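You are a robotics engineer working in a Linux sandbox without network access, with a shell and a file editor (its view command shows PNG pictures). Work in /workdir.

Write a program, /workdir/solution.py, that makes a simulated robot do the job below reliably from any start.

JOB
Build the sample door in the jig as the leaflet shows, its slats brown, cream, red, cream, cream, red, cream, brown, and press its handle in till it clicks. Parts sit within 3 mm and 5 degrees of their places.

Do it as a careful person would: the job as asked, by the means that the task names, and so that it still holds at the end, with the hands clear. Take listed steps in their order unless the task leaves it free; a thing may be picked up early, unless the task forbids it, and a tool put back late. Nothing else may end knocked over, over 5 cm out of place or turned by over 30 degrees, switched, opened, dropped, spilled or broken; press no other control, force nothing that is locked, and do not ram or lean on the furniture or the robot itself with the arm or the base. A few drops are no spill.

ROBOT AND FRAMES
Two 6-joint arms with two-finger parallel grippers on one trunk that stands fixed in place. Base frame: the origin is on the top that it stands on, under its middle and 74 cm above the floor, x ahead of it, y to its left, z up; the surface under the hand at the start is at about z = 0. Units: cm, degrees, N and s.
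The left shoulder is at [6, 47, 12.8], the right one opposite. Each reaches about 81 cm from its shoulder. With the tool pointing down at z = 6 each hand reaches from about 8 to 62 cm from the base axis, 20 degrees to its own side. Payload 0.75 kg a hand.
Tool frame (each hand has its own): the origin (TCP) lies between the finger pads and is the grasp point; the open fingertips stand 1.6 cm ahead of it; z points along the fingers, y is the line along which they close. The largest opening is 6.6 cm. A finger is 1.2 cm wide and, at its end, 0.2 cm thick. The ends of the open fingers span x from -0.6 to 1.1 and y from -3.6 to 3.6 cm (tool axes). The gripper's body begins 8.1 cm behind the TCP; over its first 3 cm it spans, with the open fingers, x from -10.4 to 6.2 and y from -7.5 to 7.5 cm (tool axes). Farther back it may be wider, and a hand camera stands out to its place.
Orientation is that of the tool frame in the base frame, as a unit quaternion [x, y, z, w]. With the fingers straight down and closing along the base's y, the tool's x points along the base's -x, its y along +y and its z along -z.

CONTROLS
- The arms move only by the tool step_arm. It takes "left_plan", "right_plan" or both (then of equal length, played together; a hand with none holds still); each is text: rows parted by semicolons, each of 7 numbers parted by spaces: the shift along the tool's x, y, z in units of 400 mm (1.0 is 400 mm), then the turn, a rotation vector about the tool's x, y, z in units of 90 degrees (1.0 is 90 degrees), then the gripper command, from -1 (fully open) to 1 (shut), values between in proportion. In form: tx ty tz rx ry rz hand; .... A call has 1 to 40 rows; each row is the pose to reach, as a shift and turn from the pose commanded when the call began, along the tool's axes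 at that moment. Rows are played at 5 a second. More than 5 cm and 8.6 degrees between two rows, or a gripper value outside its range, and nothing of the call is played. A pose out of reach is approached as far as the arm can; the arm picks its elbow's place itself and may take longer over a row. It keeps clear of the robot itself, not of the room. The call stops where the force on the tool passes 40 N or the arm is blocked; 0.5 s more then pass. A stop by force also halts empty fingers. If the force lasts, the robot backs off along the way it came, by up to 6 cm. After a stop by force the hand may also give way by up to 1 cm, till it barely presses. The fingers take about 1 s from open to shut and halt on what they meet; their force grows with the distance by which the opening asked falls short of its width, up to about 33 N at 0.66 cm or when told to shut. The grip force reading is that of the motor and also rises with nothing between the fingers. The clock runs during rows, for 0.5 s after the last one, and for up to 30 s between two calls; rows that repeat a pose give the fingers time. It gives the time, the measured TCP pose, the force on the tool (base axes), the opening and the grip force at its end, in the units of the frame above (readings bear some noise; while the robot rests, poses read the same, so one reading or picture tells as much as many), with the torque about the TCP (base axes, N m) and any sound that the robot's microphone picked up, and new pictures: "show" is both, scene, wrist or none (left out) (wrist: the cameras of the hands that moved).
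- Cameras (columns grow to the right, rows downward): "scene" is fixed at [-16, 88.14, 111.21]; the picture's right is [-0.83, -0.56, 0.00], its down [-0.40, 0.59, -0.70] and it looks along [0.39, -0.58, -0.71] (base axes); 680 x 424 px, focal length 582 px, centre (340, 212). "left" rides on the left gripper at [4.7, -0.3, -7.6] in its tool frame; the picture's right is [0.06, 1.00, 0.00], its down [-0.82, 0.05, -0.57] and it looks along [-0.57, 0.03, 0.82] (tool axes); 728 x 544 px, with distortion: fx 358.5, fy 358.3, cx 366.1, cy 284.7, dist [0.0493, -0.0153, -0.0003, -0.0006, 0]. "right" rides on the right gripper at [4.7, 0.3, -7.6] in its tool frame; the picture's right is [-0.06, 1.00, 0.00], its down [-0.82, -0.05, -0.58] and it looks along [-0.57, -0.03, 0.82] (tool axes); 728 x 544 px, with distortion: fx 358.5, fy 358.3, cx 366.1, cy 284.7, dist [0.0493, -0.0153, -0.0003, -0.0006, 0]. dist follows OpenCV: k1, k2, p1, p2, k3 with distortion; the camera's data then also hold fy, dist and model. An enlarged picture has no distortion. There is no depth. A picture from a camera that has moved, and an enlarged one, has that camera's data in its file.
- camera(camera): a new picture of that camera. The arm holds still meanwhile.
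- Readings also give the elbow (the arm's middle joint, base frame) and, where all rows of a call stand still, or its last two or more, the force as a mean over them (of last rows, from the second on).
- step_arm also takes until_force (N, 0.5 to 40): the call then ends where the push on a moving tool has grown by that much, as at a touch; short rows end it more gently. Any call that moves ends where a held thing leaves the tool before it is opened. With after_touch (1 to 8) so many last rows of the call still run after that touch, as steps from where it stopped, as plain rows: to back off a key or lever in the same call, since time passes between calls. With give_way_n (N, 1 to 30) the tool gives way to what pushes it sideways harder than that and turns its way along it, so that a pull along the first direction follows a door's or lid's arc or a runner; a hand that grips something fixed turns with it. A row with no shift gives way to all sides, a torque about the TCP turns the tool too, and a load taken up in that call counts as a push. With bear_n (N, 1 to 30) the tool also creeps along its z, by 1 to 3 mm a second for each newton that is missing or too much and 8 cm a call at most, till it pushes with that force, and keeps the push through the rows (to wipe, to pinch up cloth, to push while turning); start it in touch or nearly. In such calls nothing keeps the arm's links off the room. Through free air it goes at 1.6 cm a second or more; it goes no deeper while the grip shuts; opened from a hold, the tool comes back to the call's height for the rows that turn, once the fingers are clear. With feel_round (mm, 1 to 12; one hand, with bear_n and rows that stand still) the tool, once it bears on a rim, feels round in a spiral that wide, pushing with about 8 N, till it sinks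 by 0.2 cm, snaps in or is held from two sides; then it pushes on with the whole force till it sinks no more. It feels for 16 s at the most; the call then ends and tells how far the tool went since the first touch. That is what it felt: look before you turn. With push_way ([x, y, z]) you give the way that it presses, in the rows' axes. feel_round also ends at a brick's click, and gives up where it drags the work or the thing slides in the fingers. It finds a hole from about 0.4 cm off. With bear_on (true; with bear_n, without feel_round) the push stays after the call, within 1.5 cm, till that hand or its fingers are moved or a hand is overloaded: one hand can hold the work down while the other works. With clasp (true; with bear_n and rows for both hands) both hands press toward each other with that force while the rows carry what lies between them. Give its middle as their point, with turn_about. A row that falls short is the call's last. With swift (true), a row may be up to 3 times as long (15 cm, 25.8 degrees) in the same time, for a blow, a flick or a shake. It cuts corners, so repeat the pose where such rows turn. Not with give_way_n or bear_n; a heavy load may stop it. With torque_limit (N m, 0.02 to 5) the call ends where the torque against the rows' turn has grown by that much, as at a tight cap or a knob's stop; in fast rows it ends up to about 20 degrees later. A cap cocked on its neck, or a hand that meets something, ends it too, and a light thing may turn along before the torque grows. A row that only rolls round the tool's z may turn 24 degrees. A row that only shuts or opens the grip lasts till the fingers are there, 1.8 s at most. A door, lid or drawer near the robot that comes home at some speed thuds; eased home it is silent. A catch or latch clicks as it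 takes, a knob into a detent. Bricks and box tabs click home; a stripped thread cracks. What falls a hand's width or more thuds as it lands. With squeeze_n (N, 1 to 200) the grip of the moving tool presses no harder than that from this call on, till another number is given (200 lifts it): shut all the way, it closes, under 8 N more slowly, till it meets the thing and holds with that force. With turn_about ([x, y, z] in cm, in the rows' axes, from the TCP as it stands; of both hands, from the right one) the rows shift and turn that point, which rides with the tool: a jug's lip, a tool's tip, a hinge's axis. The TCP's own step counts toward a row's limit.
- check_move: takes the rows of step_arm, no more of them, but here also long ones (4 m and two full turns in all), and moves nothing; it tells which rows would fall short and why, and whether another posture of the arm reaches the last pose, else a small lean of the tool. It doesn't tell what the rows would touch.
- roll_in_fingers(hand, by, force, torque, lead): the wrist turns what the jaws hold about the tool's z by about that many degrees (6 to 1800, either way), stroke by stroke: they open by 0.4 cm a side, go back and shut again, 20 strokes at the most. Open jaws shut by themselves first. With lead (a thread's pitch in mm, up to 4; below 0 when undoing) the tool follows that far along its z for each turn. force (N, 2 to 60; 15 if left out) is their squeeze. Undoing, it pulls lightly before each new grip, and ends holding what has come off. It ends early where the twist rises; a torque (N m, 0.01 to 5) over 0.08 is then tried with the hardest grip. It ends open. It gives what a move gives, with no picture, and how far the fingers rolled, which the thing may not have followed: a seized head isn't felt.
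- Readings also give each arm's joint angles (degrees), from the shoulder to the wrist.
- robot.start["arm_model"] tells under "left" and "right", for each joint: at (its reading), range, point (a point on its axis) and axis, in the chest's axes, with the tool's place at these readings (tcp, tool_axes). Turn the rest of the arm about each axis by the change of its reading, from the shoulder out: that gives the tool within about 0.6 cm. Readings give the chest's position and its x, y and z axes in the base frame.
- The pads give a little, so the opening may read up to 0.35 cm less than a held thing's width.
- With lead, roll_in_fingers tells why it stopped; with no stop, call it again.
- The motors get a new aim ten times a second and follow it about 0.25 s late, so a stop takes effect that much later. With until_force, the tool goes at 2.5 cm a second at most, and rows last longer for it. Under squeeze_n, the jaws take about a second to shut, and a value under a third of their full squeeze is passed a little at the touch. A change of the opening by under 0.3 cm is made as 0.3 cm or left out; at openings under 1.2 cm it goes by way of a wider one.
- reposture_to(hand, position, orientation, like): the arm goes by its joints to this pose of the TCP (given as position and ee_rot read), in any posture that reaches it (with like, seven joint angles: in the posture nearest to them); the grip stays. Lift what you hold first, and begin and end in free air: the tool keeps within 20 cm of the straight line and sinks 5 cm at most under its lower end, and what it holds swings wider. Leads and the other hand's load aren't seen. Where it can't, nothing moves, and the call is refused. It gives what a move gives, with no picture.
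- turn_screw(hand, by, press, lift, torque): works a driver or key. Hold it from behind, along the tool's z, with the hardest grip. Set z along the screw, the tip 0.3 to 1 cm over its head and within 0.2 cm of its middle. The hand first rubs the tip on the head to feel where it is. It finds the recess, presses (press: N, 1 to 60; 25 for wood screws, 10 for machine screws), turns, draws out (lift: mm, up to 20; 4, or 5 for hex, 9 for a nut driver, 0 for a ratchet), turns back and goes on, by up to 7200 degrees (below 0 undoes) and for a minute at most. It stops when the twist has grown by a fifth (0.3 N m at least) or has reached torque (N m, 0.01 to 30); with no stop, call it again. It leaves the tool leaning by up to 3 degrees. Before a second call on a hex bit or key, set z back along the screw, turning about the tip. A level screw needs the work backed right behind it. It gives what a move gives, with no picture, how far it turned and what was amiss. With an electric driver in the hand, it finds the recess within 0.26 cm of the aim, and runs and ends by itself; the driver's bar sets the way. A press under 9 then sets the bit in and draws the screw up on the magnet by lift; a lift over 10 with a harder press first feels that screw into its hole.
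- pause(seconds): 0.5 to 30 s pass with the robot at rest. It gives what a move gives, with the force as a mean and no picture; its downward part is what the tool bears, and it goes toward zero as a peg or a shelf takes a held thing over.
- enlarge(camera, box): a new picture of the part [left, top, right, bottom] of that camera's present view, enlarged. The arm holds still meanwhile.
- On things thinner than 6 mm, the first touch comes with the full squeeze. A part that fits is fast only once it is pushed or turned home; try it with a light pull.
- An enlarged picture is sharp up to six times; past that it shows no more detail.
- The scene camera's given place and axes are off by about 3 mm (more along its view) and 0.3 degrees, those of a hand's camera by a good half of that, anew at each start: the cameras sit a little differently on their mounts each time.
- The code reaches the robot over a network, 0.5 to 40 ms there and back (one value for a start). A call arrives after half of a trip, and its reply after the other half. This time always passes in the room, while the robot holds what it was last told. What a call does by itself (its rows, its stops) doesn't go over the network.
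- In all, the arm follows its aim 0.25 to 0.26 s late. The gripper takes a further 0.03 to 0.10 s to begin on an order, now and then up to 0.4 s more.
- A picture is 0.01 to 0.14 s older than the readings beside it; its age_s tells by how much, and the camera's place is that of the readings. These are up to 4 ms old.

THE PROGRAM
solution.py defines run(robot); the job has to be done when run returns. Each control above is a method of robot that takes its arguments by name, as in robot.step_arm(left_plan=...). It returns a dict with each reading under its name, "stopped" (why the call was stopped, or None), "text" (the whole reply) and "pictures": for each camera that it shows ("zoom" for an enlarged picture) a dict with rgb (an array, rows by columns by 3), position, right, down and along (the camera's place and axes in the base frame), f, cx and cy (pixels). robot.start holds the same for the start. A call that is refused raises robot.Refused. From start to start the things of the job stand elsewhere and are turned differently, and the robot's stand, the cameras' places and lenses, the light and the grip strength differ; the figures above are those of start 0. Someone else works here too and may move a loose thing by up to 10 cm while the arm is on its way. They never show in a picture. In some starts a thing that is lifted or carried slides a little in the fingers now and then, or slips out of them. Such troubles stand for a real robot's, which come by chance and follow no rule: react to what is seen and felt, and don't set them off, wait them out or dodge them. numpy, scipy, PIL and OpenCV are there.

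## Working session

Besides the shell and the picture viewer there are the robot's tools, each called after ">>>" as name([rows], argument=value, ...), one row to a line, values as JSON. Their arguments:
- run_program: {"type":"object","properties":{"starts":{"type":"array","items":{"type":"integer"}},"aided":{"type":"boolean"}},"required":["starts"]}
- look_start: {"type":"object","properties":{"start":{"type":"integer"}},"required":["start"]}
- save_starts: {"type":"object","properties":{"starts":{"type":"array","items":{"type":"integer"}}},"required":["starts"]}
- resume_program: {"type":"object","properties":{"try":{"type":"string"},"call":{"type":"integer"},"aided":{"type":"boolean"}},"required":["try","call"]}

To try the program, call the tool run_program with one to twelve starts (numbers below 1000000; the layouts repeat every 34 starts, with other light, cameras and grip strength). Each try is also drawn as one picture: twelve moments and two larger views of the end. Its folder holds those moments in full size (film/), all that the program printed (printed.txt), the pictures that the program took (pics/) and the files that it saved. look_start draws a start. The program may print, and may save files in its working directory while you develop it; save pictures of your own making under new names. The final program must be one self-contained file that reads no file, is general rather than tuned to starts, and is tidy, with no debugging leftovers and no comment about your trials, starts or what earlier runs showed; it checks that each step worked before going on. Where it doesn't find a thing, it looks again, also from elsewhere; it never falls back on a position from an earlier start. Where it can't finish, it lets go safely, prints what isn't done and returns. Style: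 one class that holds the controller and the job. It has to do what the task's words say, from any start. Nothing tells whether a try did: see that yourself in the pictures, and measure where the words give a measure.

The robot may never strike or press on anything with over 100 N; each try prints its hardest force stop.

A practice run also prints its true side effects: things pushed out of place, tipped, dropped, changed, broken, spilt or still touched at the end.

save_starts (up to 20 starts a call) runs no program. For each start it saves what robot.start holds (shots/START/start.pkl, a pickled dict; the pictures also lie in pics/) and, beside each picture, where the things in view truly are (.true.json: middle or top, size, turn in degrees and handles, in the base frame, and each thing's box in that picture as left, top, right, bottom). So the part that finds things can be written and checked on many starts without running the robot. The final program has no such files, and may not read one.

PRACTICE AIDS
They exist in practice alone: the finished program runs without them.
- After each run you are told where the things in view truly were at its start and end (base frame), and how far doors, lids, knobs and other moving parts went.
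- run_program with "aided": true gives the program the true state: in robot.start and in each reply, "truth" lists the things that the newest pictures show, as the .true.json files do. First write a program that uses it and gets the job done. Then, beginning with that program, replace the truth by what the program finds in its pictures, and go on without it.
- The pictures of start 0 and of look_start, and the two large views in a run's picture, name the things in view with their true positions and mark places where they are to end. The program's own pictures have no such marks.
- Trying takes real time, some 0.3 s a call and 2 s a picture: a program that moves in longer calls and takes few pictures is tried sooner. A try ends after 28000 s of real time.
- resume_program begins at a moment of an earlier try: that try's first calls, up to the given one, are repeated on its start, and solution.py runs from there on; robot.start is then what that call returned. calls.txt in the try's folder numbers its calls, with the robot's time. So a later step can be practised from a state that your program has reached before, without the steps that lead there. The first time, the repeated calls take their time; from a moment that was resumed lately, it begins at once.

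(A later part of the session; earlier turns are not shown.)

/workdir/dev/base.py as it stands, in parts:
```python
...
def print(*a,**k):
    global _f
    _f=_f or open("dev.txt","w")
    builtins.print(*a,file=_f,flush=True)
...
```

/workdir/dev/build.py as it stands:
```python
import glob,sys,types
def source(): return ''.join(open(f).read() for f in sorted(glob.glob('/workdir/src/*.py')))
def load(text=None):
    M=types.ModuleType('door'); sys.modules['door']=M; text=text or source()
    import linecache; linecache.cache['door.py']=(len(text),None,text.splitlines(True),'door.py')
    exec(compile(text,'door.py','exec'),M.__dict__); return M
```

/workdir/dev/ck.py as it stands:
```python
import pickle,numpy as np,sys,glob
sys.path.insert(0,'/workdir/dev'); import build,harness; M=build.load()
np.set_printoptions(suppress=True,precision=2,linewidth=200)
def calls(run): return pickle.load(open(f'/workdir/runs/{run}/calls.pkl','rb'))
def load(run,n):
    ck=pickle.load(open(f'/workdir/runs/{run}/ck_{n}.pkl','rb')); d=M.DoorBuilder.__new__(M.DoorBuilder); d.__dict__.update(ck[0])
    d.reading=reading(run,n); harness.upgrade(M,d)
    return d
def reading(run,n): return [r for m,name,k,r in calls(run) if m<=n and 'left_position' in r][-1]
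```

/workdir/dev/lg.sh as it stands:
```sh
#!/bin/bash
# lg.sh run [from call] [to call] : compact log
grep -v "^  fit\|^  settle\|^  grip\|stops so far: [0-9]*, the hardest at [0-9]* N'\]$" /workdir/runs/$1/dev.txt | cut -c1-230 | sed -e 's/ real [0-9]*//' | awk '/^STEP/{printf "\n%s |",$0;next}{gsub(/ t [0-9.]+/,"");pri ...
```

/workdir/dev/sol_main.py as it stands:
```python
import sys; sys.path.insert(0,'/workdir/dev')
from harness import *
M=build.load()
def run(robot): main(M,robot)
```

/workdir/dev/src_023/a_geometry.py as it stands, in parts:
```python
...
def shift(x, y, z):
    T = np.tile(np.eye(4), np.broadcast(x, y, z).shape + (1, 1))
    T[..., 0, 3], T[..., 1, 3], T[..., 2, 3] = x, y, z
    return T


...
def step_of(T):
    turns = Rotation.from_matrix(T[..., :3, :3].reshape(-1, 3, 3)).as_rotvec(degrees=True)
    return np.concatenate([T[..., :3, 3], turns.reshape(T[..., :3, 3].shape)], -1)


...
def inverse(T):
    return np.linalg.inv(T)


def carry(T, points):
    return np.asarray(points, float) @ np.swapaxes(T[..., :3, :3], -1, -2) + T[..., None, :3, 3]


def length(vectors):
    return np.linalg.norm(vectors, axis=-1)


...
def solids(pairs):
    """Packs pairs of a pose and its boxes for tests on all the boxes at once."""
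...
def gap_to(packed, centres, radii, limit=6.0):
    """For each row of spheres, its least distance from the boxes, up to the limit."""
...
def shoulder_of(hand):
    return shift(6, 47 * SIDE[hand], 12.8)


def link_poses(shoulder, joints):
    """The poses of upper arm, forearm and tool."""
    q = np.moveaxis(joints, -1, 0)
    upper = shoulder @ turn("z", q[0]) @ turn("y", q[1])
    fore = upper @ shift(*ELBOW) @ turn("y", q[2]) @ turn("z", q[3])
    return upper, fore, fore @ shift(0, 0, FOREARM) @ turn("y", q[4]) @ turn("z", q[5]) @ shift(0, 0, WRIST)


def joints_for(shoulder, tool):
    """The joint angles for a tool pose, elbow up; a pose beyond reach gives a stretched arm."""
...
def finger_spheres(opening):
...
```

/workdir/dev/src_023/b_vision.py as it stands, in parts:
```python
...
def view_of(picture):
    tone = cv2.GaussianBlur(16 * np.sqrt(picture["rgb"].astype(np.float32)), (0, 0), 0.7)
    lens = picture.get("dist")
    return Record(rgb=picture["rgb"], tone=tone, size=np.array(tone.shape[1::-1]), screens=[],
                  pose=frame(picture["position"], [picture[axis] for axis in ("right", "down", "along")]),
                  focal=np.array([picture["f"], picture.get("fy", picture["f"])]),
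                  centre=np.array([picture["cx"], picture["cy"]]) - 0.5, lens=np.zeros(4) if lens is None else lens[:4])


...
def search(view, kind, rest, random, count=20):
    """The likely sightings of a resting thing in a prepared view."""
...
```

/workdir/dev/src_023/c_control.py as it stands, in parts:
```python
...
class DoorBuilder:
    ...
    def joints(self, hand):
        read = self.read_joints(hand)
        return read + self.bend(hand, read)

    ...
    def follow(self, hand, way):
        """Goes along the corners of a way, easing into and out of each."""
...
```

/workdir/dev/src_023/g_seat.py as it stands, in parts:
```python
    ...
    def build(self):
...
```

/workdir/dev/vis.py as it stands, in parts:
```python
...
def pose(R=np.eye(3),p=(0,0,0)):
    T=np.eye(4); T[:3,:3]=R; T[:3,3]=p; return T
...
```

View /workdir/start0/pics/000_scene.png

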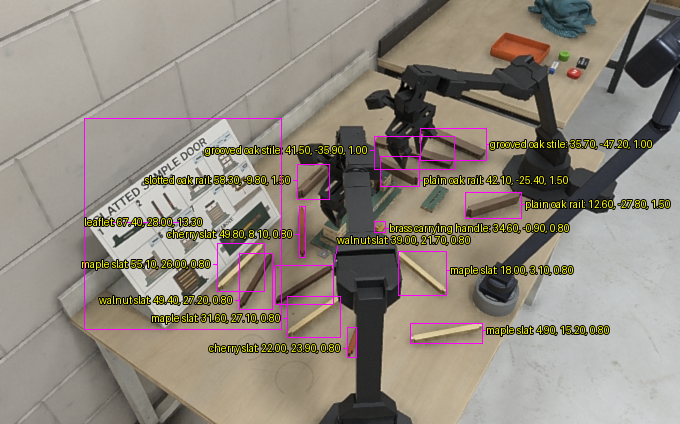

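```bash
cd /workdir; cat > dev/t3.py <<'E'
from ck import *
rows=pickle.load(open('/tmp/rows.pkl','rb'))
out=[]
for run,n,h,T,body,w,o in rows:
    S=M.shoulder_of(h); q=M.joints_for(S,T); up,fo,to=M.link_poses(S,q)
    hs=M.ARM_SPHERES[2]; fs=M.finger_spheres(w)
    def gaps(sp):
        c=M.carry(to,sp[:,:3]); r=sp[:,3]
        # vertical segment
        a=S[:3,3]*(1,1,0); z=np.clip(c[:,2],0,12.8); d=M.length(c-(a+np.outer(z,[0,0,1])))-r
        e=M.carry(M.inverse(up),c); d2=M.length(e-np.outer(np.clip(e[:,2],0,30),[0,0,1]))-r
        return d.min(),d2.min(),sp[d.argmin(),:3],c[d.argmin(),2],sp[d2.argmin(),:3],e[d2.argmin(),2]
    out.append((run,n,h,body,q,gaps(hs),gaps(fs)))
seen=set()
for run,n,h,body,q,a,b in out:
    if body and (run,n//40) not in seen:
        seen.add((run,n//40)); print('STOP',run,n,q.round(),'hand col %.1f up %.1f'%a[:2],a[2],'z%.0f'%a[3],a[4],'%.0f'%a[5],'| fingers col %.1f up %.1f'%b[:2],b[2],'z%.0f'%b[3])
print()
seen=set()
for run,n,h,body,q,a,b in sorted(out,key=lambda o:min(o[5][0],o[6][0],o[5][1],o[6][1]))[:400]:
    if not body and (run,n//40) not in seen:
        seen.add((run,n//40)); print('ok  ',run,n,q.round(),'hand col %.1f up %.1f'%a[:2],a[2],'z%.0f'%a[3],a[4],'%.0f'%a[5],'| fingers col %.1f up %.1f'%b[:2],b[2],'z%.0f'%b[3])
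        if len(seen)>22: break
E
cd dev; python t3.py
```

```text
STOP 023_start41 356 [ 98. -28. 150.  -1.  58. -55.] hand col 10.1 up 10.1 [ 0.45  6.15 -8.85] z15 [ 0.45  6.15 -8.85] -3 | fingers col 11.2 up 11.2 [ 1.6   3.39 -6.9 ] z13
STOP 023_start41 360 [ 98. -28. 150.  -1.  57. -55.] hand col 10.1 up 10.1 [ 0.45  6.15 -8.85] z15 [ 0.45  6.15 -8.85] -3 | fingers col 11.2 up 11.2 [ 1.6   3.39 -6.9 ] z13
STOP 023_start41 400 [ 97. -28. 150.  -0.  57. -56.] hand col 10.1 up 10.1 [ 0.45  6.15 -8.85] z15 [ 0.45  6.15 -8.85] -3 | fingers col 11.3 up 11.3 [ 1.6   3.39 -6.9 ] z13
STOP 023_start45 654 [  38.  -23.  149.    1.   56. -120.] hand col 10.5 up 10.5 [-0.45  6.15 -8.85] z14 [-0.45  6.15 -8.85] -4 | fingers col 13.0 up 13.1 [-1.4   2.45 -6.9 ] z12
STOP 023_start46 330 [-83. -34. 151.   1.  60.  79.] hand col 7.8 up 7.8 [ 0.45 -6.15 -8.85] z16 [ 0.45 -6.15 -8.85] -3 | fingers col 10.5 up 10.5 [ 1.6 -3.1 -6.9] z14
STOP 023_start46 362 [-82. -33. 151.   1.  60.  80.] hand col 7.9 up 7.9 [ 0.45 -6.15 -8.85] z16 [ 0.45 -6.15 -8.85] -3 | fingers col 10.6 up 10.6 [ 1.6 -3.1 -6.9] z14
STOP 023_start47 765 [-68. -10. 145.  33.  85.  12.] hand col 10.6 up 10.6 [ 0.45 -6.15 -8.85] z14 [ 0.45 -6.15 -8.85] -1 | fingers col 9.9 up 9.9 [ 1.6  -4.59 -5.4 ] z13
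STOP 023_start48 656 [ 71. -29. 138.   7. 117.   6.] hand col 14.1 up 12.2 [-0.45 -2.05 -8.85] z24 [ 5.  -0.  -8.5] 10 | fingers col 5.6 up 4.8 [ 0.17 -3.44  1.4 ] z18
STOP 023_start48 683 [ 69. -32. 138.  10. 113.  28.] hand col 13.7 up 12.4 [-0.45 -4.1  -8.85] z25 [ 0.45 -6.15 -8.85] 7 | fingers col 5.4 up 4.8 [ 0.17 -3.44  1.4 ] z17
STOP 023_start52 53 [ 31. -44. 141.   5. 105.  96.] hand col 12.6 up 10.5 [-0.45 -4.1  -8.85] z26 [-0.45 -6.15 -8.85] 8 | fingers col 4.8 up 4.6 [ 0.17 -3.45  1.4 ] z16

ok   023_start48 695 [ 61. -33. 137.   6. 119.  49.] hand col 14.5 up 12.5 [-0.45  0.   -8.85] z26 [ 0.45 -6.15 -8.85] 10 | fingers col 7.0 up 4.6 [ 0.17 -3.44  1.4 ] z20
ok   023_start48 664 [ 81. -36. 137.   9. 117. -14.] hand col 14.6 up 12.5 [ 0.45 -4.1  -8.85] z25 [ 5.  -0.  -8.5] 10 | fingers col 6.0 up 5.6 [ 0.58 -3.44  1.4 ] z18
ok   023_start52 67 [-75. -20. 133. -16. 116.  -3.] hand col 15.7 up 14.2 [ 0.45  6.15 -8.85] z23 [ 5.  -0.  -8.5] 10 | fingers col 8.0 up 7.5 [1.   3.45 1.4 ] z18
ok   020_start35 793 [ 86. -17. 153.  -2.  49. -82.] hand col 8.9 up 9.0 [ 0.45  6.15 -8.85] z11 [ 0.45  6.15 -8.85] -5 | fingers col 13.0 up 13.6 [ 1.6   1.85 -5.4 ] z7
ok   023_start41 352 [116. -51. 133.  -3.  99.  57.] hand col 15.9 up 14.5 [ 0.45 -6.15 -8.85] z30 [ 0.45 -6.15 -8.85] 7 | fingers col 9.2 up 9.2 [ 1.   -3.43  1.4 ] z19
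ok   023_start46 332 [-83. -38. 146.   1.  69.  80.] hand col 9.3 up 9.3 [ 0.45 -6.15 -8.85] z19 [ 0.45 -6.15 -8.85] -1 | fingers col 9.4 up 9.4 [ 1.6 -4.6 -5.4] z16
ok   023_start43 490 [-41. -50. 152. -35.  73.   0.] hand col 9.8 up 9.8 [ 0.45  6.15 -8.85] z18 [ 0.45  6.15 -8.85] -5 | fingers col 9.5 up 9.5 [ 1.6   4.59 -6.9 ] z17
ok   023_start46 360 [-82. -37. 146.   1.  69.  80.] hand col 9.5 up 9.5 [ 0.45 -6.15 -8.85] z19 [ 0.45 -6.15 -8.85] -0 | fingers col 9.6 up 9.6 [ 1.6 -4.6 -5.4] z16
ok   020_start39 294 [-26. -44. 148. -39.  88.   9.] hand col 10.4 up 10.4 [ 0.45  6.15 -8.85] z19 [ 0.45  6.15 -8.85] -3 | fingers col 9.6 up 9.6 [ 1.6   4.59 -5.4 ] z17
ok   023_start52 177 [154. -35. 138. -21. 103.  68.] hand col 13.1 up 12.7 [ 5.  -0.  -8.5] z24 [ 5.  -0.  -8.5] 3 | fingers col 9.9 up 9.8 [ 1.   -3.45  1.4 ] z18
ok   016_start23 398 [  2. -38. 139.  18.  94. -67.] hand col 12.8 up 12.7 [ 5.  -0.  -8.5] z23 [ 5.  -0.  -8.5] 1 | fingers col 9.9 up 9.9 [1.1  3.62 0.4 ] z17
ok   023_start41 367 [ 97. -31. 148.  -1.  63. -56.] hand col 10.4 up 10.4 [ 0.45  6.15 -8.85] z17 [ 0.45  6.15 -8.85] -2 | fingers col 11.2 up 11.2 [ 1.6   3.39 -5.4 ] z13
ok   023_start41 402 [ 97. -31. 147.  -0.  63. -57.] hand col 10.6 up 10.6 [ 0.45  6.15 -8.85] z17 [ 0.45  6.15 -8.85] -2 | fingers col 11.4 up 11.4 [ 1.6   3.39 -5.4 ] z14
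ok   023_start49 575 [ 28.   1. 146.  76.  92. 128.] hand col 11.6 up 10.6 [ -9.4  -0.1 -11.7] z18 [ -9.4  -0.1 -11.7] 5 | fingers col 20.3 up 20.3 [-1.4   2.95 -6.9 ] z13
ok   023_start45 662 [  34.  -16.  152.    5.   47. -125.] hand col 10.7 up 10.9 [-0.45  6.15 -8.85] z11 [-0.45  6.15 -8.85] -5 | fingers col 13.2 up 13.7 [-1.4   2.42 -6.9 ] z9
ok   020_start37 144 [ 27. -16. 149.  77.  79. 133.] hand col 11.4 up 10.9 [ -9.4  -0.1 -11.7] z20 [ -9.4  -0.1 -11.7] 4 | fingers col 19.9 up 19.9 [-1.4   2.95 -6.9 ] z16
ok   020_start37 650 [ 70. -20. 149.   0.  49.  78.] hand col 11.2 up 11.2 [ 0.45 -6.15 -8.85] z13 [ 0.45 -6.15 -8.85] -4 | fingers col 14.8 up 14.9 [ 1.6  -2.45 -6.9 ] z11
ok   023_start44 458 [ 23. -16. 132. -17. 106.  41.] hand col 15.7 up 14.4 [ 5.  -0.  -8.5] z23 [ 5.  -0.  -8.5] 7 | fingers col 11.3 up 11.3 [1.   3.45 1.4 ] z13
ok   023_start42 196 [-80. -24. 147.  47.  83.   2.] hand col 11.4 up 11.4 [ 0.45 -6.15 -8.85] z16 [ 0.45 -6.15 -8.85] -2 | fingers col 11.9 up 11.9 [ 1.6 -4.6 -6.9] z16
ok   016_start3 152 [-122.    5.  151.   90.   85.  121.] hand col 12.0 up 11.6 [ -9.4  -0.1 -11.7] z15 [ -9.4  -0.1 -11.7] 4 | fingers col 21.3 up 21.5 [-1.4   3.94 -6.9 ] z10
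ok   023_start42 61 [ -20.   -2.  150.   50.   61. -148.] hand col 11.6 up 11.9 [ 0.45  6.15 -8.85] z9 [-0.45  6.15 -8.85] -3 | fingers col 14.8 up 15.4 [ 1.6   3.06 -6.9 ] z7
ok   023_start51 667 [-115.    9.  160.   89.   94.  -71.] hand col 11.9 up 11.8 [  0.    0.  -19.3] z12 [  0.    0.  -19.3] 2 | fingers col 17.5 up 17.3 [ 1.6  -4.59 -6.9 ] z9
ok   020_start37 378 [ 28.  -8. 150.  85.  66. 112.] hand col 12.7 up 12.7 [ -9.4  -0.1 -11.7] z14 [ -9.4  -0.1 -11.7] -1 | fingers col 22.9 up 22.9 [-1.4   2.95 -6.9 ] z12
```

```bash
cd /workdir; cp solution.py dev/sol_main.py; cat > solution.py <<'E'
import sys; sys.path.insert(0,'/workdir/dev')
from harness import *
M=build.load()
def run(robot):
    d=M.DoorBuilder(robot); h='right'; S=M.shoulder_of(h); rng=np.random.default_rng(0); out=[]
    d.follow(h,[d.joints(h),np.array([45,-25,115,0,90,0.])])
    aim=d.arms[h].aim; t=time.time()
    while len(out)<1500 and time.time()-t<420:
        q=rng.uniform((-30,-60,120,-90,25,-160),(120,15,168,90,121,160))
        T=M.link_poses(S,q)[2]
        r=M.length(T[:2,3]-S[:2,3])
        if T[2,3]<1 or r>26: continue
        s=M.step_of(M.inverse(aim)@T)
        if M.length(s[3:])>150: continue
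        plan=' '.join('%.5f'%v for v in np.r_[s/([40]*3+[90]*3),-1])
        try: res=robot.check_move(right_plan=plan); txt=res['text']
        except robot.Refused as e: txt='REFUSED '+str(e)
        out.append((q,T,txt))
    pickle.dump(out,open('probe.pkl','wb')); print(len(out),time.time()-t)
    for o in out[:12]: print(o[0].round(),o[2][:400])
E
```

```text
(no output)
```

>>> run_program(starts=[0])

```text
start 0: the program ran to its end; ended at 19 s after 1502 calls; force stops 0; side effects: none; picture: runs/024_start0/film.png
truly, at the start (base frame, cm): grooved oak stile middle [41.5, -35.9, 1.0], turned -83.0 degrees; grooved oak stile middle [35.7, -47.2, 1.0], turned -95.0 degrees; plain oak rail middle [42.1, -25.4, 1.5], turned 175.0 degrees; walnut slat middle [49.4, 27.2, 0.8], turned -76.0 degrees; maple slat middle [4.9, 15.2, 0.8], turned -134.0 degrees; cherry slat middle [49.8, 8.1, 0.8], turned 127.0 degrees; maple slat middle [31.6, 27.1, 0.8], turned -105.0 degrees; plain oak rail middle [12.6, -27.8, 1.5], turned -124.0 degrees; maple slat middle [55.1, 26.0, 0.8], turned -90.0 degrees; cherry slat middle [22.0, 23.9, 0.8], turned -75.0 degrees; maple slat middle [18.0, 3.1, 0.8], turned -16.0 degrees; walnut slat middle [39.0, 21.7, 0.8], turned -107.0 degrees; slotted oak rail middle [58.3, -9.8, 1.5], turned -90.0 degrees; brass carrying handle middle [34.6, -0.9, 0.8], turned -88.0 degrees; leaflet middle [67.4, 28.0, 13.3], turned -90.0 degrees
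truly, at the end (base frame, cm): grooved oak stile middle [41.5, -35.9, 1.0], turned -83.0 degrees; grooved oak stile middle [35.7, -47.2, 1.0], turned -95.0 degrees; plain oak rail middle [42.1, -25.4, 1.5], turned 175.0 degrees; walnut slat middle [49.4, 27.2, 0.8], turned -76.0 degrees; maple slat middle [4.9, 15.2, 0.8], turned -134.0 degrees; cherry slat middle [49.8, 8.1, 0.8], turned 127.0 degrees; maple slat middle [31.6, 27.1, 0.8], turned -105.0 degrees; plain oak rail middle [12.6, -27.8, 1.5], turned -124.0 degrees; maple slat middle [55.1, 26.0, 0.8], turned -90.0 degrees; cherry slat middle [22.0, 23.9, 0.8], turned -75.0 degrees; maple slat middle [18.0, 3.1, 0.8], turned -16.0 degrees; walnut slat middle [39.0, 21.7, 0.8], turned -107.0 degrees; slotted oak rail middle [58.3, -9.8, 1.5], turned -90.0 degrees; brass carrying handle middle [34.6, -0.9, 0.8], turned -88.0 degrees; leaflet middle [67.4, 28.0, 13.3], turned -90.0 degrees
1500 111.74404788017273
[ 66. -40. 122. -87. 103. 132.] every row is in reach
[ 99. -57. 155. -58. 108.  13.] every row is in reach
[ 62. -31. 168.  87.  91.  48.] right hand would fall short: row 1 (row 1: the arm would meet the robot's body; short by 1.2 cm and 5.0 degrees; no clear posture reaches the last pose from here; it does with the tool turned by [0.0, 1.0, 15.0] degrees about the base axes)
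[ 43.   7. 165. -26.  80. -57.] right hand would fall short: row 1 (row 1: the arm would meet the robot's body; short by 12.3 cm and 39.0 degrees; no clear posture reaches the last pose from here)
[ -17.    2.  158.  -47.  109. -141.] right hand would fall short: row 1 (row 1: the arm would meet the robot's body; short by 8.8 cm and 33.0 degrees; no clear posture reaches the last pose from here; it does with the tool turned by [5.0, -11.0, -9.0] degrees about the base axes)
[112. -25. 156.  -0.  76.  91.] right hand would fall short: row 1 (row 1: the arm would meet the robot's body; short by 8.8 cm and 11.0 degrees; no clear posture reaches the last pose from here)
[ -8.  13. 163.  58.  71. -86.] right hand would fall short: row 1 (row 1: the arm would meet the robot's body; short by 3.1 cm and 10.0 degrees; no clear posture reaches the last pose from here; it does with the tool turned by [-22.0, -1.0, 20.0] degrees about the base axes)
[103. -43. 126. -38.  81.  17.] every row is in reach
[ 91. -18. 134. -16. 104.  40.] every row is in reach
[112. -50. 162. -79.  62. -22.] every row is in reach
[102.   1. 152.  83. 114.  79.] every row is in reach
[ 49. -53. 167.  13.  26.  87.] every row is in reach
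```

```bash
cd /workdir; cp dev/sol_main.py solution.py; cat > dev/t4.py <<'E'
from ck import *
import matplotlib
P=pickle.load(open('/workdir/runs/024_start0/probe.pkl','rb'))
from collections import Counter
import re
print(Counter(re.sub(r'[-\d.]+','#',t)[:150] for q,T,t in P).most_common(12))
E
cd dev; python t4.py 2>&1 | tail -5; sed -i 's/import matplotlib//' t4.py; python t4.py
```

```text
Traceback (most recent call last):
  File "/workdir/dev/t4.py", line 2, in <module>
    import matplotlib
ModuleNotFoundError: No module named 'matplotlib'
[('every row is in reach', 985), ("right hand would fall short: row # (row #: the arm would meet the robot's body; short by # cm and # degrees; no clear posture reaches the last pose fr", 438), ('right hand would fall short: row # (row #: joint # at its end (# is at the shoulder); short by # cm and # degrees; another posture of the arm reaches ', 47), ("right hand would fall short: row # (row #: the arm would meet the robot's body; short by # cm and # degrees; another posture of the arm reaches the la", 17), ('right hand would fall short: row # (row #: joint # at its end (# is at the shoulder); short by # cm and # degrees; no clear posture reaches the last p', 12), ("right hand would fall short: row # (row #: the arm can't take that pose from this posture; short by # cm and # degrees; another posture of the arm rea", 1)]
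```

```bash
cd /workdir; cat > dev/t4.py <<'E'
from ck import *
import cv2
P=pickle.load(open('/workdir/runs/024_start0/probe.pkl','rb'))
S=M.shoulder_of('right')
Q=[];Y=[];SH=[]
import re
for q,T,t in P:
    if t.startswith('every'): Q.append(q);Y.append(0);SH.append(0)
    elif "robot's body" in t and 'no clear' in t: Q.append(q);Y.append(1);SH.append(float(re.search(r'short by ([\d.]+)',t).group(1)))
Q=np.array(Q);Y=np.array(Y);SH=np.array(SH)
up,fo,to=M.link_poses(S,Q)
hs=M.ARM_SPHERES[2]; fs=M.finger_spheres(6.6)
def seg(c,a,b):
    ab=(b-a)[:,None]; t=np.clip(((c-a[:,None])*ab).sum(-1)/(ab*ab).sum(-1),0,1); return M.length(c-a[:,None]-t[...,None]*ab)
n=len(Q); foot=np.tile(S[:3,3]*(1,1,0),(n,1)); sh=np.tile(S[:3,3],(n,1)); knee=M.carry(up,[(0,0,30)])[:,0]
F={}
for name,sp in(('hand',hs),('fing',fs)):
    c=M.carry(to,sp[:,:3])
    F[name+'_col']=(seg(c,foot,sh)-sp[:,3]).min(1); F[name+'_up']=(seg(c,sh,knee)-sp[:,3]).min(1)
    F[name+'_plate']=M.gap_to(M.solids([(np.eye(4),M.FURNITURE[3:])]),c,sp[:,3],30)
for k,v in F.items(): print(k,'free min',np.sort(v[Y==0])[[0,1,2,5,10,30]])
allg=np.min([F[k]-np.sort(F[k][Y==0])[0] for k in F],0)
print('blocked with margin',np.sort(allg[Y==1])[::-1][:60])
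for i in np.argsort(-allg*Y)[:25]: print(Q[i].round(),to[i,:3,3]-foot[0],{k:round(v[i],1) for k,v in F.items()},SH[i])
pickle.dump((Q,Y,SH),open('/tmp/qy.pkl','wb'))
E
cd dev; python t4.py | sed 's/np.float64//g;s/np.float32//g'
```

```text
hand_col free min [4.2  4.27 5.19 5.45 5.98 7.11]
hand_up free min [4.2  4.27 5.06 5.28 5.67 6.85]
hand_plate free min [-0.66  1.17  1.47  1.73  3.3   4.67]
fing_col free min [3.96 4.55 4.9  6.   6.37 7.44]
fing_up free min [3.96 4.55 4.59 5.46 6.23 7.11]
fing_plate free min [-0.16 -0.14  0.04  1.1   1.72  3.08]
blocked with margin [4.72 4.52 4.42 4.35 4.   3.98 3.79 3.67 3.66 3.61 3.5  3.49 3.49 3.43 3.3  3.2  3.12 3.02 2.98 2.96 2.89 2.88 2.86 2.64 2.55 2.54 2.52 2.45 2.43 2.38 2.31 2.31 2.27 2.25 2.14 2.14 2.03 1.99 1.99
 1.94 1.94 1.93 1.92 1.92 1.89 1.88 1.88 1.86 1.83 1.83 1.82 1.82 1.8  1.78 1.75 1.72 1.71 1.68 1.66 1.66]
[ 56.  -2. 161.  65.  98. -49.] [-11.    15.75  14.57] {'hand_col': (9.5), 'hand_up': (8.9), 'hand_plate': (4.4), 'fing_col': (10.7), 'fing_up': (10.8), 'fing_plate': (6.2)} 1.3
[-12. -10. 160.  61.  65. -91.] [15.51 12.82  5.74] {'hand_col': (10.5), 'hand_up': (11.2), 'hand_plate': (3.9), 'fing_col': (12.9), 'fing_up': (12.9), 'fing_plate': (4.9)} 0.7
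[108. -17. 142.  12.  77.  58.] [-8.21 12.76  7.87] {'hand_col': (11.3), 'hand_up': (11.3), 'hand_plate': (12.2), 'fing_col': (10.6), 'fing_up': (10.6), 'fing_plate': (4.3)} 4.3
[ 15.   2. 157. -86.  90. -90.] [ 20.78 -15.15  13.98] {'hand_col': (8.5), 'hand_up': (8.7), 'hand_plate': (5.1), 'fing_col': (17.9), 'fing_up': (17.0), 'fing_plate': (9.5)} 1.6
[111. -15. 152.  46.  64.  98.] [-17.43   9.41   6.25] {'hand_col': (8.2), 'hand_up': (8.3), 'hand_plate': (5.4), 'fing_col': (13.4), 'fing_up': (13.4), 'fing_plate': (4.7)} 5.5
[108. -29. 156.  54.  81.   2.] [-18.2    4.62  12.5 ] {'hand_col': (8.2), 'hand_up': (8.2), 'hand_plate': (8.5), 'fing_col': (9.5), 'fing_up': (9.5), 'fing_plate': (7.3)} 1.3
[ 99.   4. 151.  47. 101.  -1.] [-15.34   5.01  12.86] {'hand_col': (8.0), 'hand_up': (8.0), 'hand_plate': (4.0), 'fing_col': (8.7), 'fing_up': (8.6), 'fing_plate': (6.0)} 1.3
[-30. -15. 156. -57.  48. -93.] [ 10.11 -20.2    4.48] {'hand_col': (8.4), 'hand_up': (9.1), 'hand_plate': (3.0), 'fing_col': (15.5), 'fing_up': (15.6), 'fing_plate': (5.5)} 4.0
[ 80. -26. 167.  75.  61.  18.] [-14.46  15.91   8.58] {'hand_col': (7.9), 'hand_up': (7.9), 'hand_plate': (4.1), 'fing_col': (11.4), 'fing_up': (11.9), 'fing_plate': (3.8)} 1.3
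[-26. -40. 161.  37.  51.  16.] [17.82  1.81  6.86] {'hand_col': (7.8), 'hand_up': (7.9), 'hand_plate': (6.4), 'fing_col': (9.0), 'fing_up': (9.2), 'fing_plate': (3.7)} 0.9
[ 60.   4. 153.  72. 103.  81.] [-9.92 20.1  16.5 ] {'hand_col': (7.7), 'hand_up': (7.9), 'hand_plate': (5.0), 'fing_col': (15.3), 'fing_up': (13.8), 'fing_plate': (11.1)} 1.0
[ 98.   8. 166. -75.  91.  27.] [18.04 10.92 11.68] {'hand_col': (8.5), 'hand_up': (8.5), 'hand_plate': (3.2), 'fing_col': (11.0), 'fing_up': (11.2), 'fing_plate': (3.3)} 1.3
[ 62. -31. 168.  87.  91.  48.] [-13.44  17.3   19.11] {'hand_col': (7.7), 'hand_up': (7.7), 'hand_plate': (4.5), 'fing_col': (13.0), 'fing_up': (12.8), 'fing_plate': (13.6)} 1.2
[118.   3. 157.  70.  86. -46.] [-21.99   1.72  10.5 ] {'hand_col': (12.2), 'hand_up': (12.1), 'hand_plate': (2.8), 'fing_col': (13.3), 'fing_up': (13.9), 'fing_plate': (4.9)} 9.9
[ -7.  14. 132.  -9. 107. -69.] [10.38 -4.16  9.72] {'hand_col': (16.0), 'hand_up': (13.6), 'hand_plate': (8.9), 'fing_col': (8.4), 'fing_up': (8.3), 'fing_plate': (3.1)} 3.9
[ 45.  -5. 140.  14.  93.  21.] [ 3.48 10.47  9.03] {'hand_col': (12.3), 'hand_up': (12.2), 'hand_plate': (8.1), 'fing_col': (7.2), 'fing_up': (7.9), 'fing_plate': (5.4)} 1.3
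[113.  10. 146.  47.  78.  50.] [-18.17   5.98   4.61] {'hand_col': (11.6), 'hand_up': (11.7), 'hand_plate': (2.5), 'fing_col': (12.4), 'fing_up': (12.9), 'fing_plate': (3.6)} 12.3
[103.   6. 146.  37.  68.  96.] [-13.88  10.39   1.99] {'hand_col': (10.7), 'hand_up': (11.5), 'hand_plate': (3.1), 'fing_col': (13.2), 'fing_up': (13.6), 'fing_plate': (2.9)} 12.3
[ 89. -25. 157.  22.  42. 106.] [-4.62 17.69  3.09] {'hand_col': (9.8), 'hand_up': (9.9), 'hand_plate': (6.0), 'fing_col': (11.1), 'fing_up': (11.6), 'fing_plate': (2.8)} 4.1
[ 71. -44. 155. -13.  60. 140.] [ 8.25 12.46  8.17] {'hand_col': (7.2), 'hand_up': (7.2), 'hand_plate': (10.4), 'fing_col': (7.5), 'fing_up': (7.5), 'fing_plate': (2.9)} 0.9
[104.  -9. 148.  26. 104. -49.] [-9.43  2.5  12.89] {'hand_col': (8.6), 'hand_up': (7.9), 'hand_plate': (6.4), 'fing_col': (6.9), 'fing_up': (7.1), 'fing_plate': (6.0)} 7.5
[ 54. -10. 143.  14.  81.  15.] [ 3.05 12.47  7.01] {'hand_col': (12.3), 'hand_up': (12.2), 'hand_plate': (8.9), 'fing_col': (9.2), 'fing_up': (10.0), 'fing_plate': (2.7)} 3.6
[ 85. -45. 167.  56.  72. -23.] [-15.02   9.4    9.98] {'hand_col': (7.1), 'hand_up': (7.1), 'hand_plate': (5.7), 'fing_col': (8.1), 'fing_up': (8.3), 'fing_plate': (4.1)} 3.9
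[ 34. -24. 152. -24.  73. -67.] [13.3  -0.14  6.87] {'hand_col': (6.8), 'hand_up': (6.8), 'hand_plate': (7.6), 'fing_col': (7.3), 'fing_up': (7.4), 'fing_plate': (3.3)} 4.0
[  43.    2.  135.    3.  107. -102.] [ 6.17  7.26 11.93] {'hand_col': (15.1), 'hand_up': (12.6), 'hand_plate': (7.1), 'fing_col': (6.7), 'fing_up': (6.5), 'fing_plate': (4.9)} 0.8
```

```bash
cd /workdir; cat > dev/t5.py <<'E'
from ck import *
from scipy.optimize import differential_evolution
Q,Y,SH=pickle.load(open('/tmp/qy.pkl','rb'))
rows=pickle.load(open('/tmp/rows.pkl','rb'))
S=M.shift(0,0,12.8)
up,fo,to=M.link_poses(S,Q)
sp=np.vstack([M.ARM_SPHERES[2],M.finger_spheres(6.6)]); c=M.carry(to,sp[:,:3]); R=sp[:,3]
cu=np.einsum('nij,nkj->nki',M.inverse(up)[:,:3,:3],c)+M.inverse(up)[:,None,:3,3]
def bx(c,lo,hi): return (M.length(np.maximum(np.maximum(lo-c,c-hi),0))-R).min(1)
def g(p):
    x0,x1,y1,h1,m1,r2,h2,m2,ux,uy,m3=p
    a=bx(c,np.array([-x0,-y1,-5]),np.array([x1,y1,h1]))-m1
    rr=np.hypot(c[...,0],c[...,1]); b=(np.hypot(np.maximum(rr-r2,0),np.maximum(c[...,2]-h2,0))-R).min(1)-m2
    u=bx(cu,np.array([-ux,-uy,0]),np.array([ux,uy,30]))-m3
    return np.array([a,b,u])
def loss(p):
    d=g(p).min(0); return np.logaddexp(0,np.where(Y,d,-d)*2).sum()
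r=differential_evolution(loss,[(4,16),(4,16),(4,16),(0,12),(0,6),(0,10),(0,18),(0,6),(0,6),(0,6),(0,5)],maxiter=40,popsize=8,seed=0,polish=False)
print(r.x,r.fun); G=g(r.x); d=G.min(0)
print('wrong free',np.sort(d[Y==0])[:15]); print('wrong blocked',np.sort(d[Y==1])[::-1][:25])
for i in np.argsort(-d*Y)[:12]: print(Q[i].round(),to[i,:3,3],G[:,i],SH[i])
print('free');
for i in np.argsort(d+100*Y)[:8]: print(Q[i].round(),to[i,:3,3],G[:,i],SH[i])
E
cd dev; time python t5.py
```

```text
[15.42  4.39  5.26  8.38  2.02  7.06  5.12  4.37  0.35  3.19  3.68] 72.84499925726996
wrong free [-0.94 -0.87 -0.48 -0.43 -0.42 -0.41 -0.37 -0.35 -0.3  -0.25 -0.2  -0.11 -0.07  0.01  0.07]
wrong blocked [ 0.74  0.47  0.45  0.4   0.31  0.28  0.25  0.17  0.15  0.15  0.1   0.09  0.05  0.04  0.02  0.01  0.01 -0.05 -0.06 -0.06 -0.14 -0.14 -0.14 -0.16 -0.16]
[ 89. -25. 157.  22.  42. 106.] [-4.62 17.69  3.09] [2.15 0.74 4.83] 4.1
[  9.  -7. 145.  30.  80.   8.] [10.69 11.57  7.17] [2.59 0.47 6.19] 0.9
[108. -17. 142.  12.  77.  58.] [-8.21 12.76  7.87] [1.83 0.45 6.4 ] 4.3
[ 36. -30. 148.  35. 112.  29.] [-3.91 10.19 17.55] [6.13 5.89 0.4 ] 0.5
[ 71. -44. 155. -13.  60. 140.] [ 8.25 12.46  8.17] [1.34 0.31 3.01] 0.9
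[ 43. -58. 157.   4.  70.  -9.] [7.3  8.53 9.34] [2.3  0.28 0.35] 1.0
[ 56.  -2. 161.  65.  98. -49.] [-11.    15.75  14.57] [2.72 0.25 2.71] 1.3
[ 85. -24. 158.  57. 106.  23.] [-15.64   4.85  18.11] [3.98 2.6  0.17] 1.7
[ 79. -27. 154. -43. 108. -32.] [13.32 -0.07 16.95] [3.73 3.   0.15] 0.4
[ -7.  14. 132.  -9. 107. -69.] [10.38 -4.16  9.72] [3.26 0.15 3.96] 3.9
[ 93. -40. 160. -38.  64. 153.] [10.43 12.47  8.19] [0.47 0.1  1.21] 0.9
[ 21. -13. 156.  41.  96. -73.] [-0.84 13.66 11.94] [1.25 0.09 1.04] 0.7
free
[ 70.  13. 167. -90. 121.  81.] [20.37  5.66 20.88] [ 0.17 -0.94  3.23] 0.0
[ 77. -32. 158.  49.  60. 135.] [-9.24 17.77  8.86] [ 2.13  3.   -0.87] 0.0
[ 98. -50. 145. -19. 101. -11.] [ 5.52  6.29 15.95] [ 3.25  4.16 -0.48] 0.0
[ -21.  -26.  159.   49.   90. -151.] [10.31 12.26 12.51] [ 1.7   2.09 -0.43] 0.0
[ 65. -45. 155. -39. 109.  41.] [10.74 -5.04 16.38] [ 3.97  3.83 -0.42] 0.0
[ 89. -14. 152. -36. 114. 109.] [10.7   1.7  17.32] [ 3.81  4.07 -0.41] 0.0
[-16. -38. 162. -68.  75. -75.] [  5.84 -20.35  14.43] [-0.37 -0.28  2.14] 0.0
[ 43. -55. 160. -51.  84. 146.] [15.45 -6.69 14.54] [ 4.26  3.85 -0.35] 0.0
real	0m49.237s
user	0m37.226s
sys	0m12.181s
```

```bash
cd /workdir; dev/lg.sh 023_start48 | cut -c1-700 | head -70; cat shots/14/pics/000_scene.true.json | python -c "
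import json,sys
for t in json.load(sys.stdin)['things']: print(t['name'],t['centre'],t['yaw'])"
```

```text
 SURVEY 70.5 [41.23  0.17] offset [0.11 0.07] worst 3.5 minrank 0.99  ['leaflet', 'stand'];
STEP 0 None call 41 t 70.5 | pick ['slat'] call 41; PRINT Part 1: the slat isn't where it was.;
STEP 0 None call 50 t 82.1 | pick ['slat'] call 52;
STEP 0 right call 61 t 95.7 | put_down ['right'] call 62;
STEP 0 None call 67 t 106.7 | inspect ['stile'] call 67;
STEP 0 None call 69 t 109.4 | pick ['stile'] call 69;
STEP 0 right call 77 t 123.1 | watch ['stile'] call 78;
STEP 1 None call 97 t 152.7 | confirm [] call 97;   heights [0. 0.];
STEP 1 None call 98 t 152.7 | inspect ['stile'] call 98;
STEP 1 None call 101 t 161.3 | pick ['stile'] call 101;
STEP 1 right call 115 t 177.7 | watch ['stile'] call 116;
STEP 2 None call 135 t 204.8 | confirm [] call 135;   heights [-0.1 -0.1];
STEP 2 None call 136 t 204.8 | pick ['rail'] call 136;
STEP 2 right call 144 t 218.4 | hand_over ['right'] call 145;
STEP 2 left call 161 t 241.2 | watch ['rail'] call 162;
STEP 3 None call 177 t 268.5 | confirm [] call 177;   heights [-0.02 -0.01];
STEP 3 None call 178 t 268.5 | pick ['slat'] call 178;
STEP 3 left call 193 t 291.9 | hand_over ['left'] call 194;
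STEP 3 right call 208 t 314.2 | watch ['slat'] call 209;
STEP 4 None call 228 t 342.7 | confirm [] call 228;   heights [0.13 0.07];
STEP 4 None call 229 t 342.7 | pick ['slat'] call 229;   STOP left call 242 [ -12.   35.   70.   -1.   77. -106.] [55. 36.  6.] stopped in row 6 (left hand): the held thing left the tool; the commanded pose is now the measured one ['stopped in row 6 (left hand): the held thing left th; PRINT Part 5: the slat has slipped out of the left hand.;
STEP 4 None call 244 t 359.4 | pick ['slat'] call 255; step_aside ['right'] call 255;
STEP 4 left call 264 t 394.5 | hand_over ['left'] call 265;
STEP 4 right call 280 t 410.9 | watch ['slat'] call 281;
STEP 5 None call 311 t 451.9 | confirm [] call 311;   heights [-0.11 -0.04];
STEP 5 None call 312 t 451.9 | pick ['slat'] call 312;
STEP 5 left call 328 t 468.6 | hand_over ['left'] call 329;
STEP 5 right call 344 t 487.5 | watch ['slat'] call 345;
STEP 6 None call 362 t 516.0 | confirm [] call 362;   heights [0.17 0.13];
STEP 6 None call 363 t 516.0 | pick ['slat'] call 363;
STEP 6 left call 372 t 530.8 | hand_over ['left'] call 373;
STEP 6 right call 388 t 554.3 | watch ['slat'] call 389;
STEP 7 None call 419 t 595.5 | confirm [] call 419;   heights [-0.12 -0.09];
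STEP 7 None call 420 t 595.5 | inspect ['rail'] call 420;
STEP 7 None call 422 t 599.6 | pick ['rail'] call 422;   STOP right call 434 [ 73.  12. 104.  -0.  65. -12.] [ 17. -10.   8.] stopped in row 6 (right hand): the held thing left the tool; the commanded pose is now the measured one ['stopped in row 6 (right hand): the held thing left th; PRINT Part 8: the rail has slipped out of the right hand.;
STEP 7 None call 435 t 614.6 | pick ['rail'] call 456;
STEP 7 right call 467 t 662.9 | hand_over ['right'] call 468;
STEP 7 left call 482 t 681.3 | watch ['rail'] call 483;
STEP 8 None call 499 t 708.2 | confirm [] call 499;   heights [-0.14 -0.18];
STEP 8 None call 500 t 708.2 | pick ['slat'] call 500;
STEP 8 left call 512 t 723.2 | watch ['slat'] call 513;
STEP 9 None call 528 t 746.5 | confirm [] call 528;   heights [ 0. -0.];
STEP 9 None call 529 t 746.5 | pick ['slat'] call 529;
STEP 9 left call 538 t 759.5 | hand_over ['left'] call 539;
STEP 9 right call 554 t 779.6 | watch ['slat'] call 555;   STOP right call 557 [ 74.  19.  81. -46.  70.  62.] [33. -3. 20.] stopped in row 10 (right hand): the held thing left the tool; the commanded pose is now the measured one ['stopped in row 10 (right hand): the held thing left the; PRINT Part 10: the right arm was stopped on its way.;
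STEP 9 None call 558 t 787.0 | step_aside ['right'] call 558; pick ['slat'] call 580;
STEP 9 right call 590 t 845.4 | hand_over ['right'] call 591;
STEP 9 left call 607 t 862.6 | watch ['slat'] call 608;
STEP 10 None call 638 t 904.1 | confirm [] call 638;   heights [-0.07 -0.03];
STEP 10 None call 639 t 904.1 |   STOP right call 656 [ 71. -29. 138.   7. 117.   6.] [  5. -42.  19.] None ["right hand out of reach, approached as far as the arm can: row 16 (row 16: the arm would meet the robot's body; short by 0.6 cm and 1.0 degrees)"]; PRINT Part 11: no cream slat is to be seen.;
STEP 10 None call 671 t 968.2 |   STOP right call 683 [ 69. -32. 138.  10. 113.  28.] [  5. -41.  18.] None ["right hand out of reach, approached as far as the arm can: row 20 (row 20: the arm would meet the robot's body; short by 0.5 cm and 2.0 degrees)"]; inspect ['slat'] call 700;
STEP 10 None call 702 t 1022.0 | inspect ['slat'] call 702;
STEP 10 None call 704 t 1023.9 | inspect ['slat'] call 704;
STEP 10 None call 706 t 1025.8 | inspect ['slat'] call 706;
STEP 10 None call 708 t 1027.7 | inspect ['slat'] call 708;
STEP 10 None call 710 t 1030.0 | inspect ['slat'] call 710;
STEP 10 None call 712 t 1032.3 | inspect ['slat'] call 712;
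STEP 10 None call 714 t 1034.5 | inspect ['slat'] call 714;
STEP 10 None call 716 t 1036.3 | inspect ['slat'] call 716;
STEP 10 None call 718 t 1038.4 | inspect ['slat'] call 718;
STEP 10 None call 720 t 1040.3 | inspect ['slat'] call 720;
STEP 10 None call 722 t 1042.3 | inspect ['slat'] call 722;
STEP 10 None call 724 t 1044.0 | inspect ['slat'] call 724;
STEP 10 None call 726 t 1046.0 | inspect ['slat'] call 726;
STEP 10 None call 728 t 1048.5 | inspect ['slat'] call 728;
STEP 10 None call 730 t 1050.7 | inspect ['slat'] call 730;
STEP 10 None call 732 t 1052.8 | inspect ['slat'] call 732;
STEP 10 None call 734 t 1055.1 | inspect ['slat'] call 734;
STEP 10 None call 736 t 1057.4 | inspect ['slat'] call 736;
STEP 10 None call 738 t 1059.3 | inspect ['slat'] call 738;
grooved oak stile [42.8, -30.7, 1.0] -93.0
grooved oak stile [42.1, -39.5, 1.0] -105.0
plain oak rail [17.4, -5.4, 1.5] 86.0
walnut slat [55.3, -7.5, 0.8] -11.0
maple slat [16.2, 14.8, 0.8] -72.0
cherry slat [51.5, 30.5, 0.8] -89.0
maple slat [38.5, 30.1, 0.8] -73.0
plain oak rail [7.8, -29.1, 1.5] 51.0
maple slat [55.3, 32.1, 0.8] -86.0
cherry slat [24.3, 34.5, 0.8] 86.0
maple slat [26.6, 2.0, 0.8] 56.0
walnut slat [53.4, 11.3, 0.8] -106.0
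slotted oak rail [61.9, -18.2, 1.5] -22.0
brass carrying handle [41.1, -22.6, 0.7] 20.0
leaflet [67.8, 32.5, 13.3] -90.0
```

```bash
cd /workdir; dev/lg.sh 023_start48 | tail -5 | cut -c1-400; cat > dev/t1.py <<'E'
from ck import *
run='023_start48'
for n in(244,639,702,704,730):
    d=load(run,n); print(n,[(p.kind,p.stuff,p.pose[:3,3].round(1).tolist(),round(np.degrees(np.arctan2(*p.pose[1::-1,0]))),round(float(p.rank),2),round(float(p.share),2),p.inspected) for p in d.loose])
print(d.fixtures['leaflet'].pose)
E
cd dev; python t1.py; grep -n "camera\|enlarge" ../runs/023_start48/calls.txt | awk -F: '$1>=243 && $1<=260 || $1>=640 && $1<=708' | cut -c1-80 | head -50; ls ../runs/023_start48/pics/*.png | wc -l
```

```text
STEP 10 None call 774 t 1097.8 | inspect ['slat'] call 774;
STEP 10 None call 776 t 1100.1 | inspect ['slat'] call 776;
STEP 10 None call 778 t 1102.3 | inspect ['slat'] call 778;
STEP 10 None call 780 t 1104.6 | inspect ['slat'] call 780;
STEP 10 None call 782 t 1106.7 | inspect ['slat'] call 782; PRINT Not done: the slat can't be brought into its place. Not in place: cream slat, brown slat, oak slotted rail, brass handle.; finish [] call 784; end 1116.2 1569;
244 [('slat', 'cream', [16.3, 14.9, 0.8], 108, 1.17, 0.96, False), ('slat', 'red', [24.4, 34.5, 0.8], 87, 1.22, 0.96, False), ('slat', 'cream', [38.5, 30.0, 0.8], 107, 0.99, 0.74, False), ('slat', 'red', [51.6, 30.7, 0.8], 90, 0.92, 0.97, False), ('slat', 'brown', [26.7, -39.5, 0.8], 115, 0.99, 0.97, True), ('slotted rail', 'oak', [62.2, -18.2, 1.5], 158, 1.37, 0.81, False), ('handle', 'brass', [41.3, -22.6, 0.7], 20, 1.19, 0.98, True), ('slat', 'cream', [26.7, 2.1, 0.8], 55, 1.17, 0.97, False), ('rail', 'oak', [17.7, -5.5, 1.5], -94, 1.07, 0.56, False)]
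639 [('slat', 'brown', [26.8, -39.8, 0.8], 115, 1.33, 0.96, False), ('handle', 'brass', [41.3, -22.6, 0.7], 20, 1.23, 0.98, False), ('slotted rail', 'oak', [62.2, -18.2, 1.5], 158, 1.4, 0.98, False)]
702 [('slat', 'brown', [26.7, -39.8, 0.8], -65, 1.35, 0.97, False), ('slotted rail', 'oak', [62.3, -18.1, 1.5], -23, 1.41, 0.98, False), ('handle', 'brass', [41.3, -22.7, 0.7], 20, 1.32, 0.98, False), ('slat', 'cream', [57.0, 32.4, 0.7], -88, 1.0, 0.54, np.False_)]
704 [('slat', 'brown', [26.7, -39.8, 0.8], -65, 1.35, 0.97, False), ('slotted rail', 'oak', [62.3, -18.1, 1.5], -23, 1.41, 0.98, False), ('handle', 'brass', [41.3, -22.7, 0.7], 20, 1.32, 0.98, False), ('slat', 'cream', [57.0, 32.5, 0.7], 92, 0.87, 0.56, np.False_)]
730 [('slat', 'brown', [26.7, -39.8, 0.8], -65, 1.35, 0.97, False), ('slotted rail', 'oak', [62.3, -18.1, 1.5], -23, 1.41, 0.98, False), ('handle', 'brass', [41.3, -22.7, 0.7], 20, 1.32, 0.98, False), ('slat', 'cream', [57.1, 32.6, 0.6], -88, 0.96, 0.49, np.False_)]
[[-0.    0.88  0.48 58.41]
 [-1.   -0.   -0.   32.03]
 [ 0.   -0.48  0.88 -0.  ]
 [ 0.    0.    0.    1.  ]]
247:247 363.6 s camera
249:249 366.4 s camera
251:251 368.9 s camera
253:253 372.9 s camera
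255:255 377.5 s camera
258:258 387.8 s enlarge
260:260 389.4 s enlarge
641:641 910.1 s camera
643:643 913.8 s camera
645:645 918.5 s camera
647:647 921.0 s camera
649:649 924.1 s camera
651:651 928.8 s camera
653:653 934.7 s camera
655:655 940.5 s camera
658:658 946.3 s camera
661:661 951.4 s camera
663:663 954.0 s camera
665:665 958.4 s camera
667:667 961.8 s camera
669:669 965.4 s camera
671:671 968.2 s camera
673:673 970.5 s camera
675:675 973.4 s camera
677:677 975.9 s camera
679:679 980.0 s camera
682:682 987.6 s camera
685:685 995.6 s camera
687:687 999.6 s camera
690:690 1003.2 s camera
692:692 1006.2 s camera
694:694 1008.3 s camera
696:696 1011.2 s camera
698:698 1016.9 s camera
700:700 1019.8 s camera
702:702 1022.0 s camera
704:704 1023.9 s camera
706:706 1025.8 s camera
708:708 1027.7 s camera
300
```

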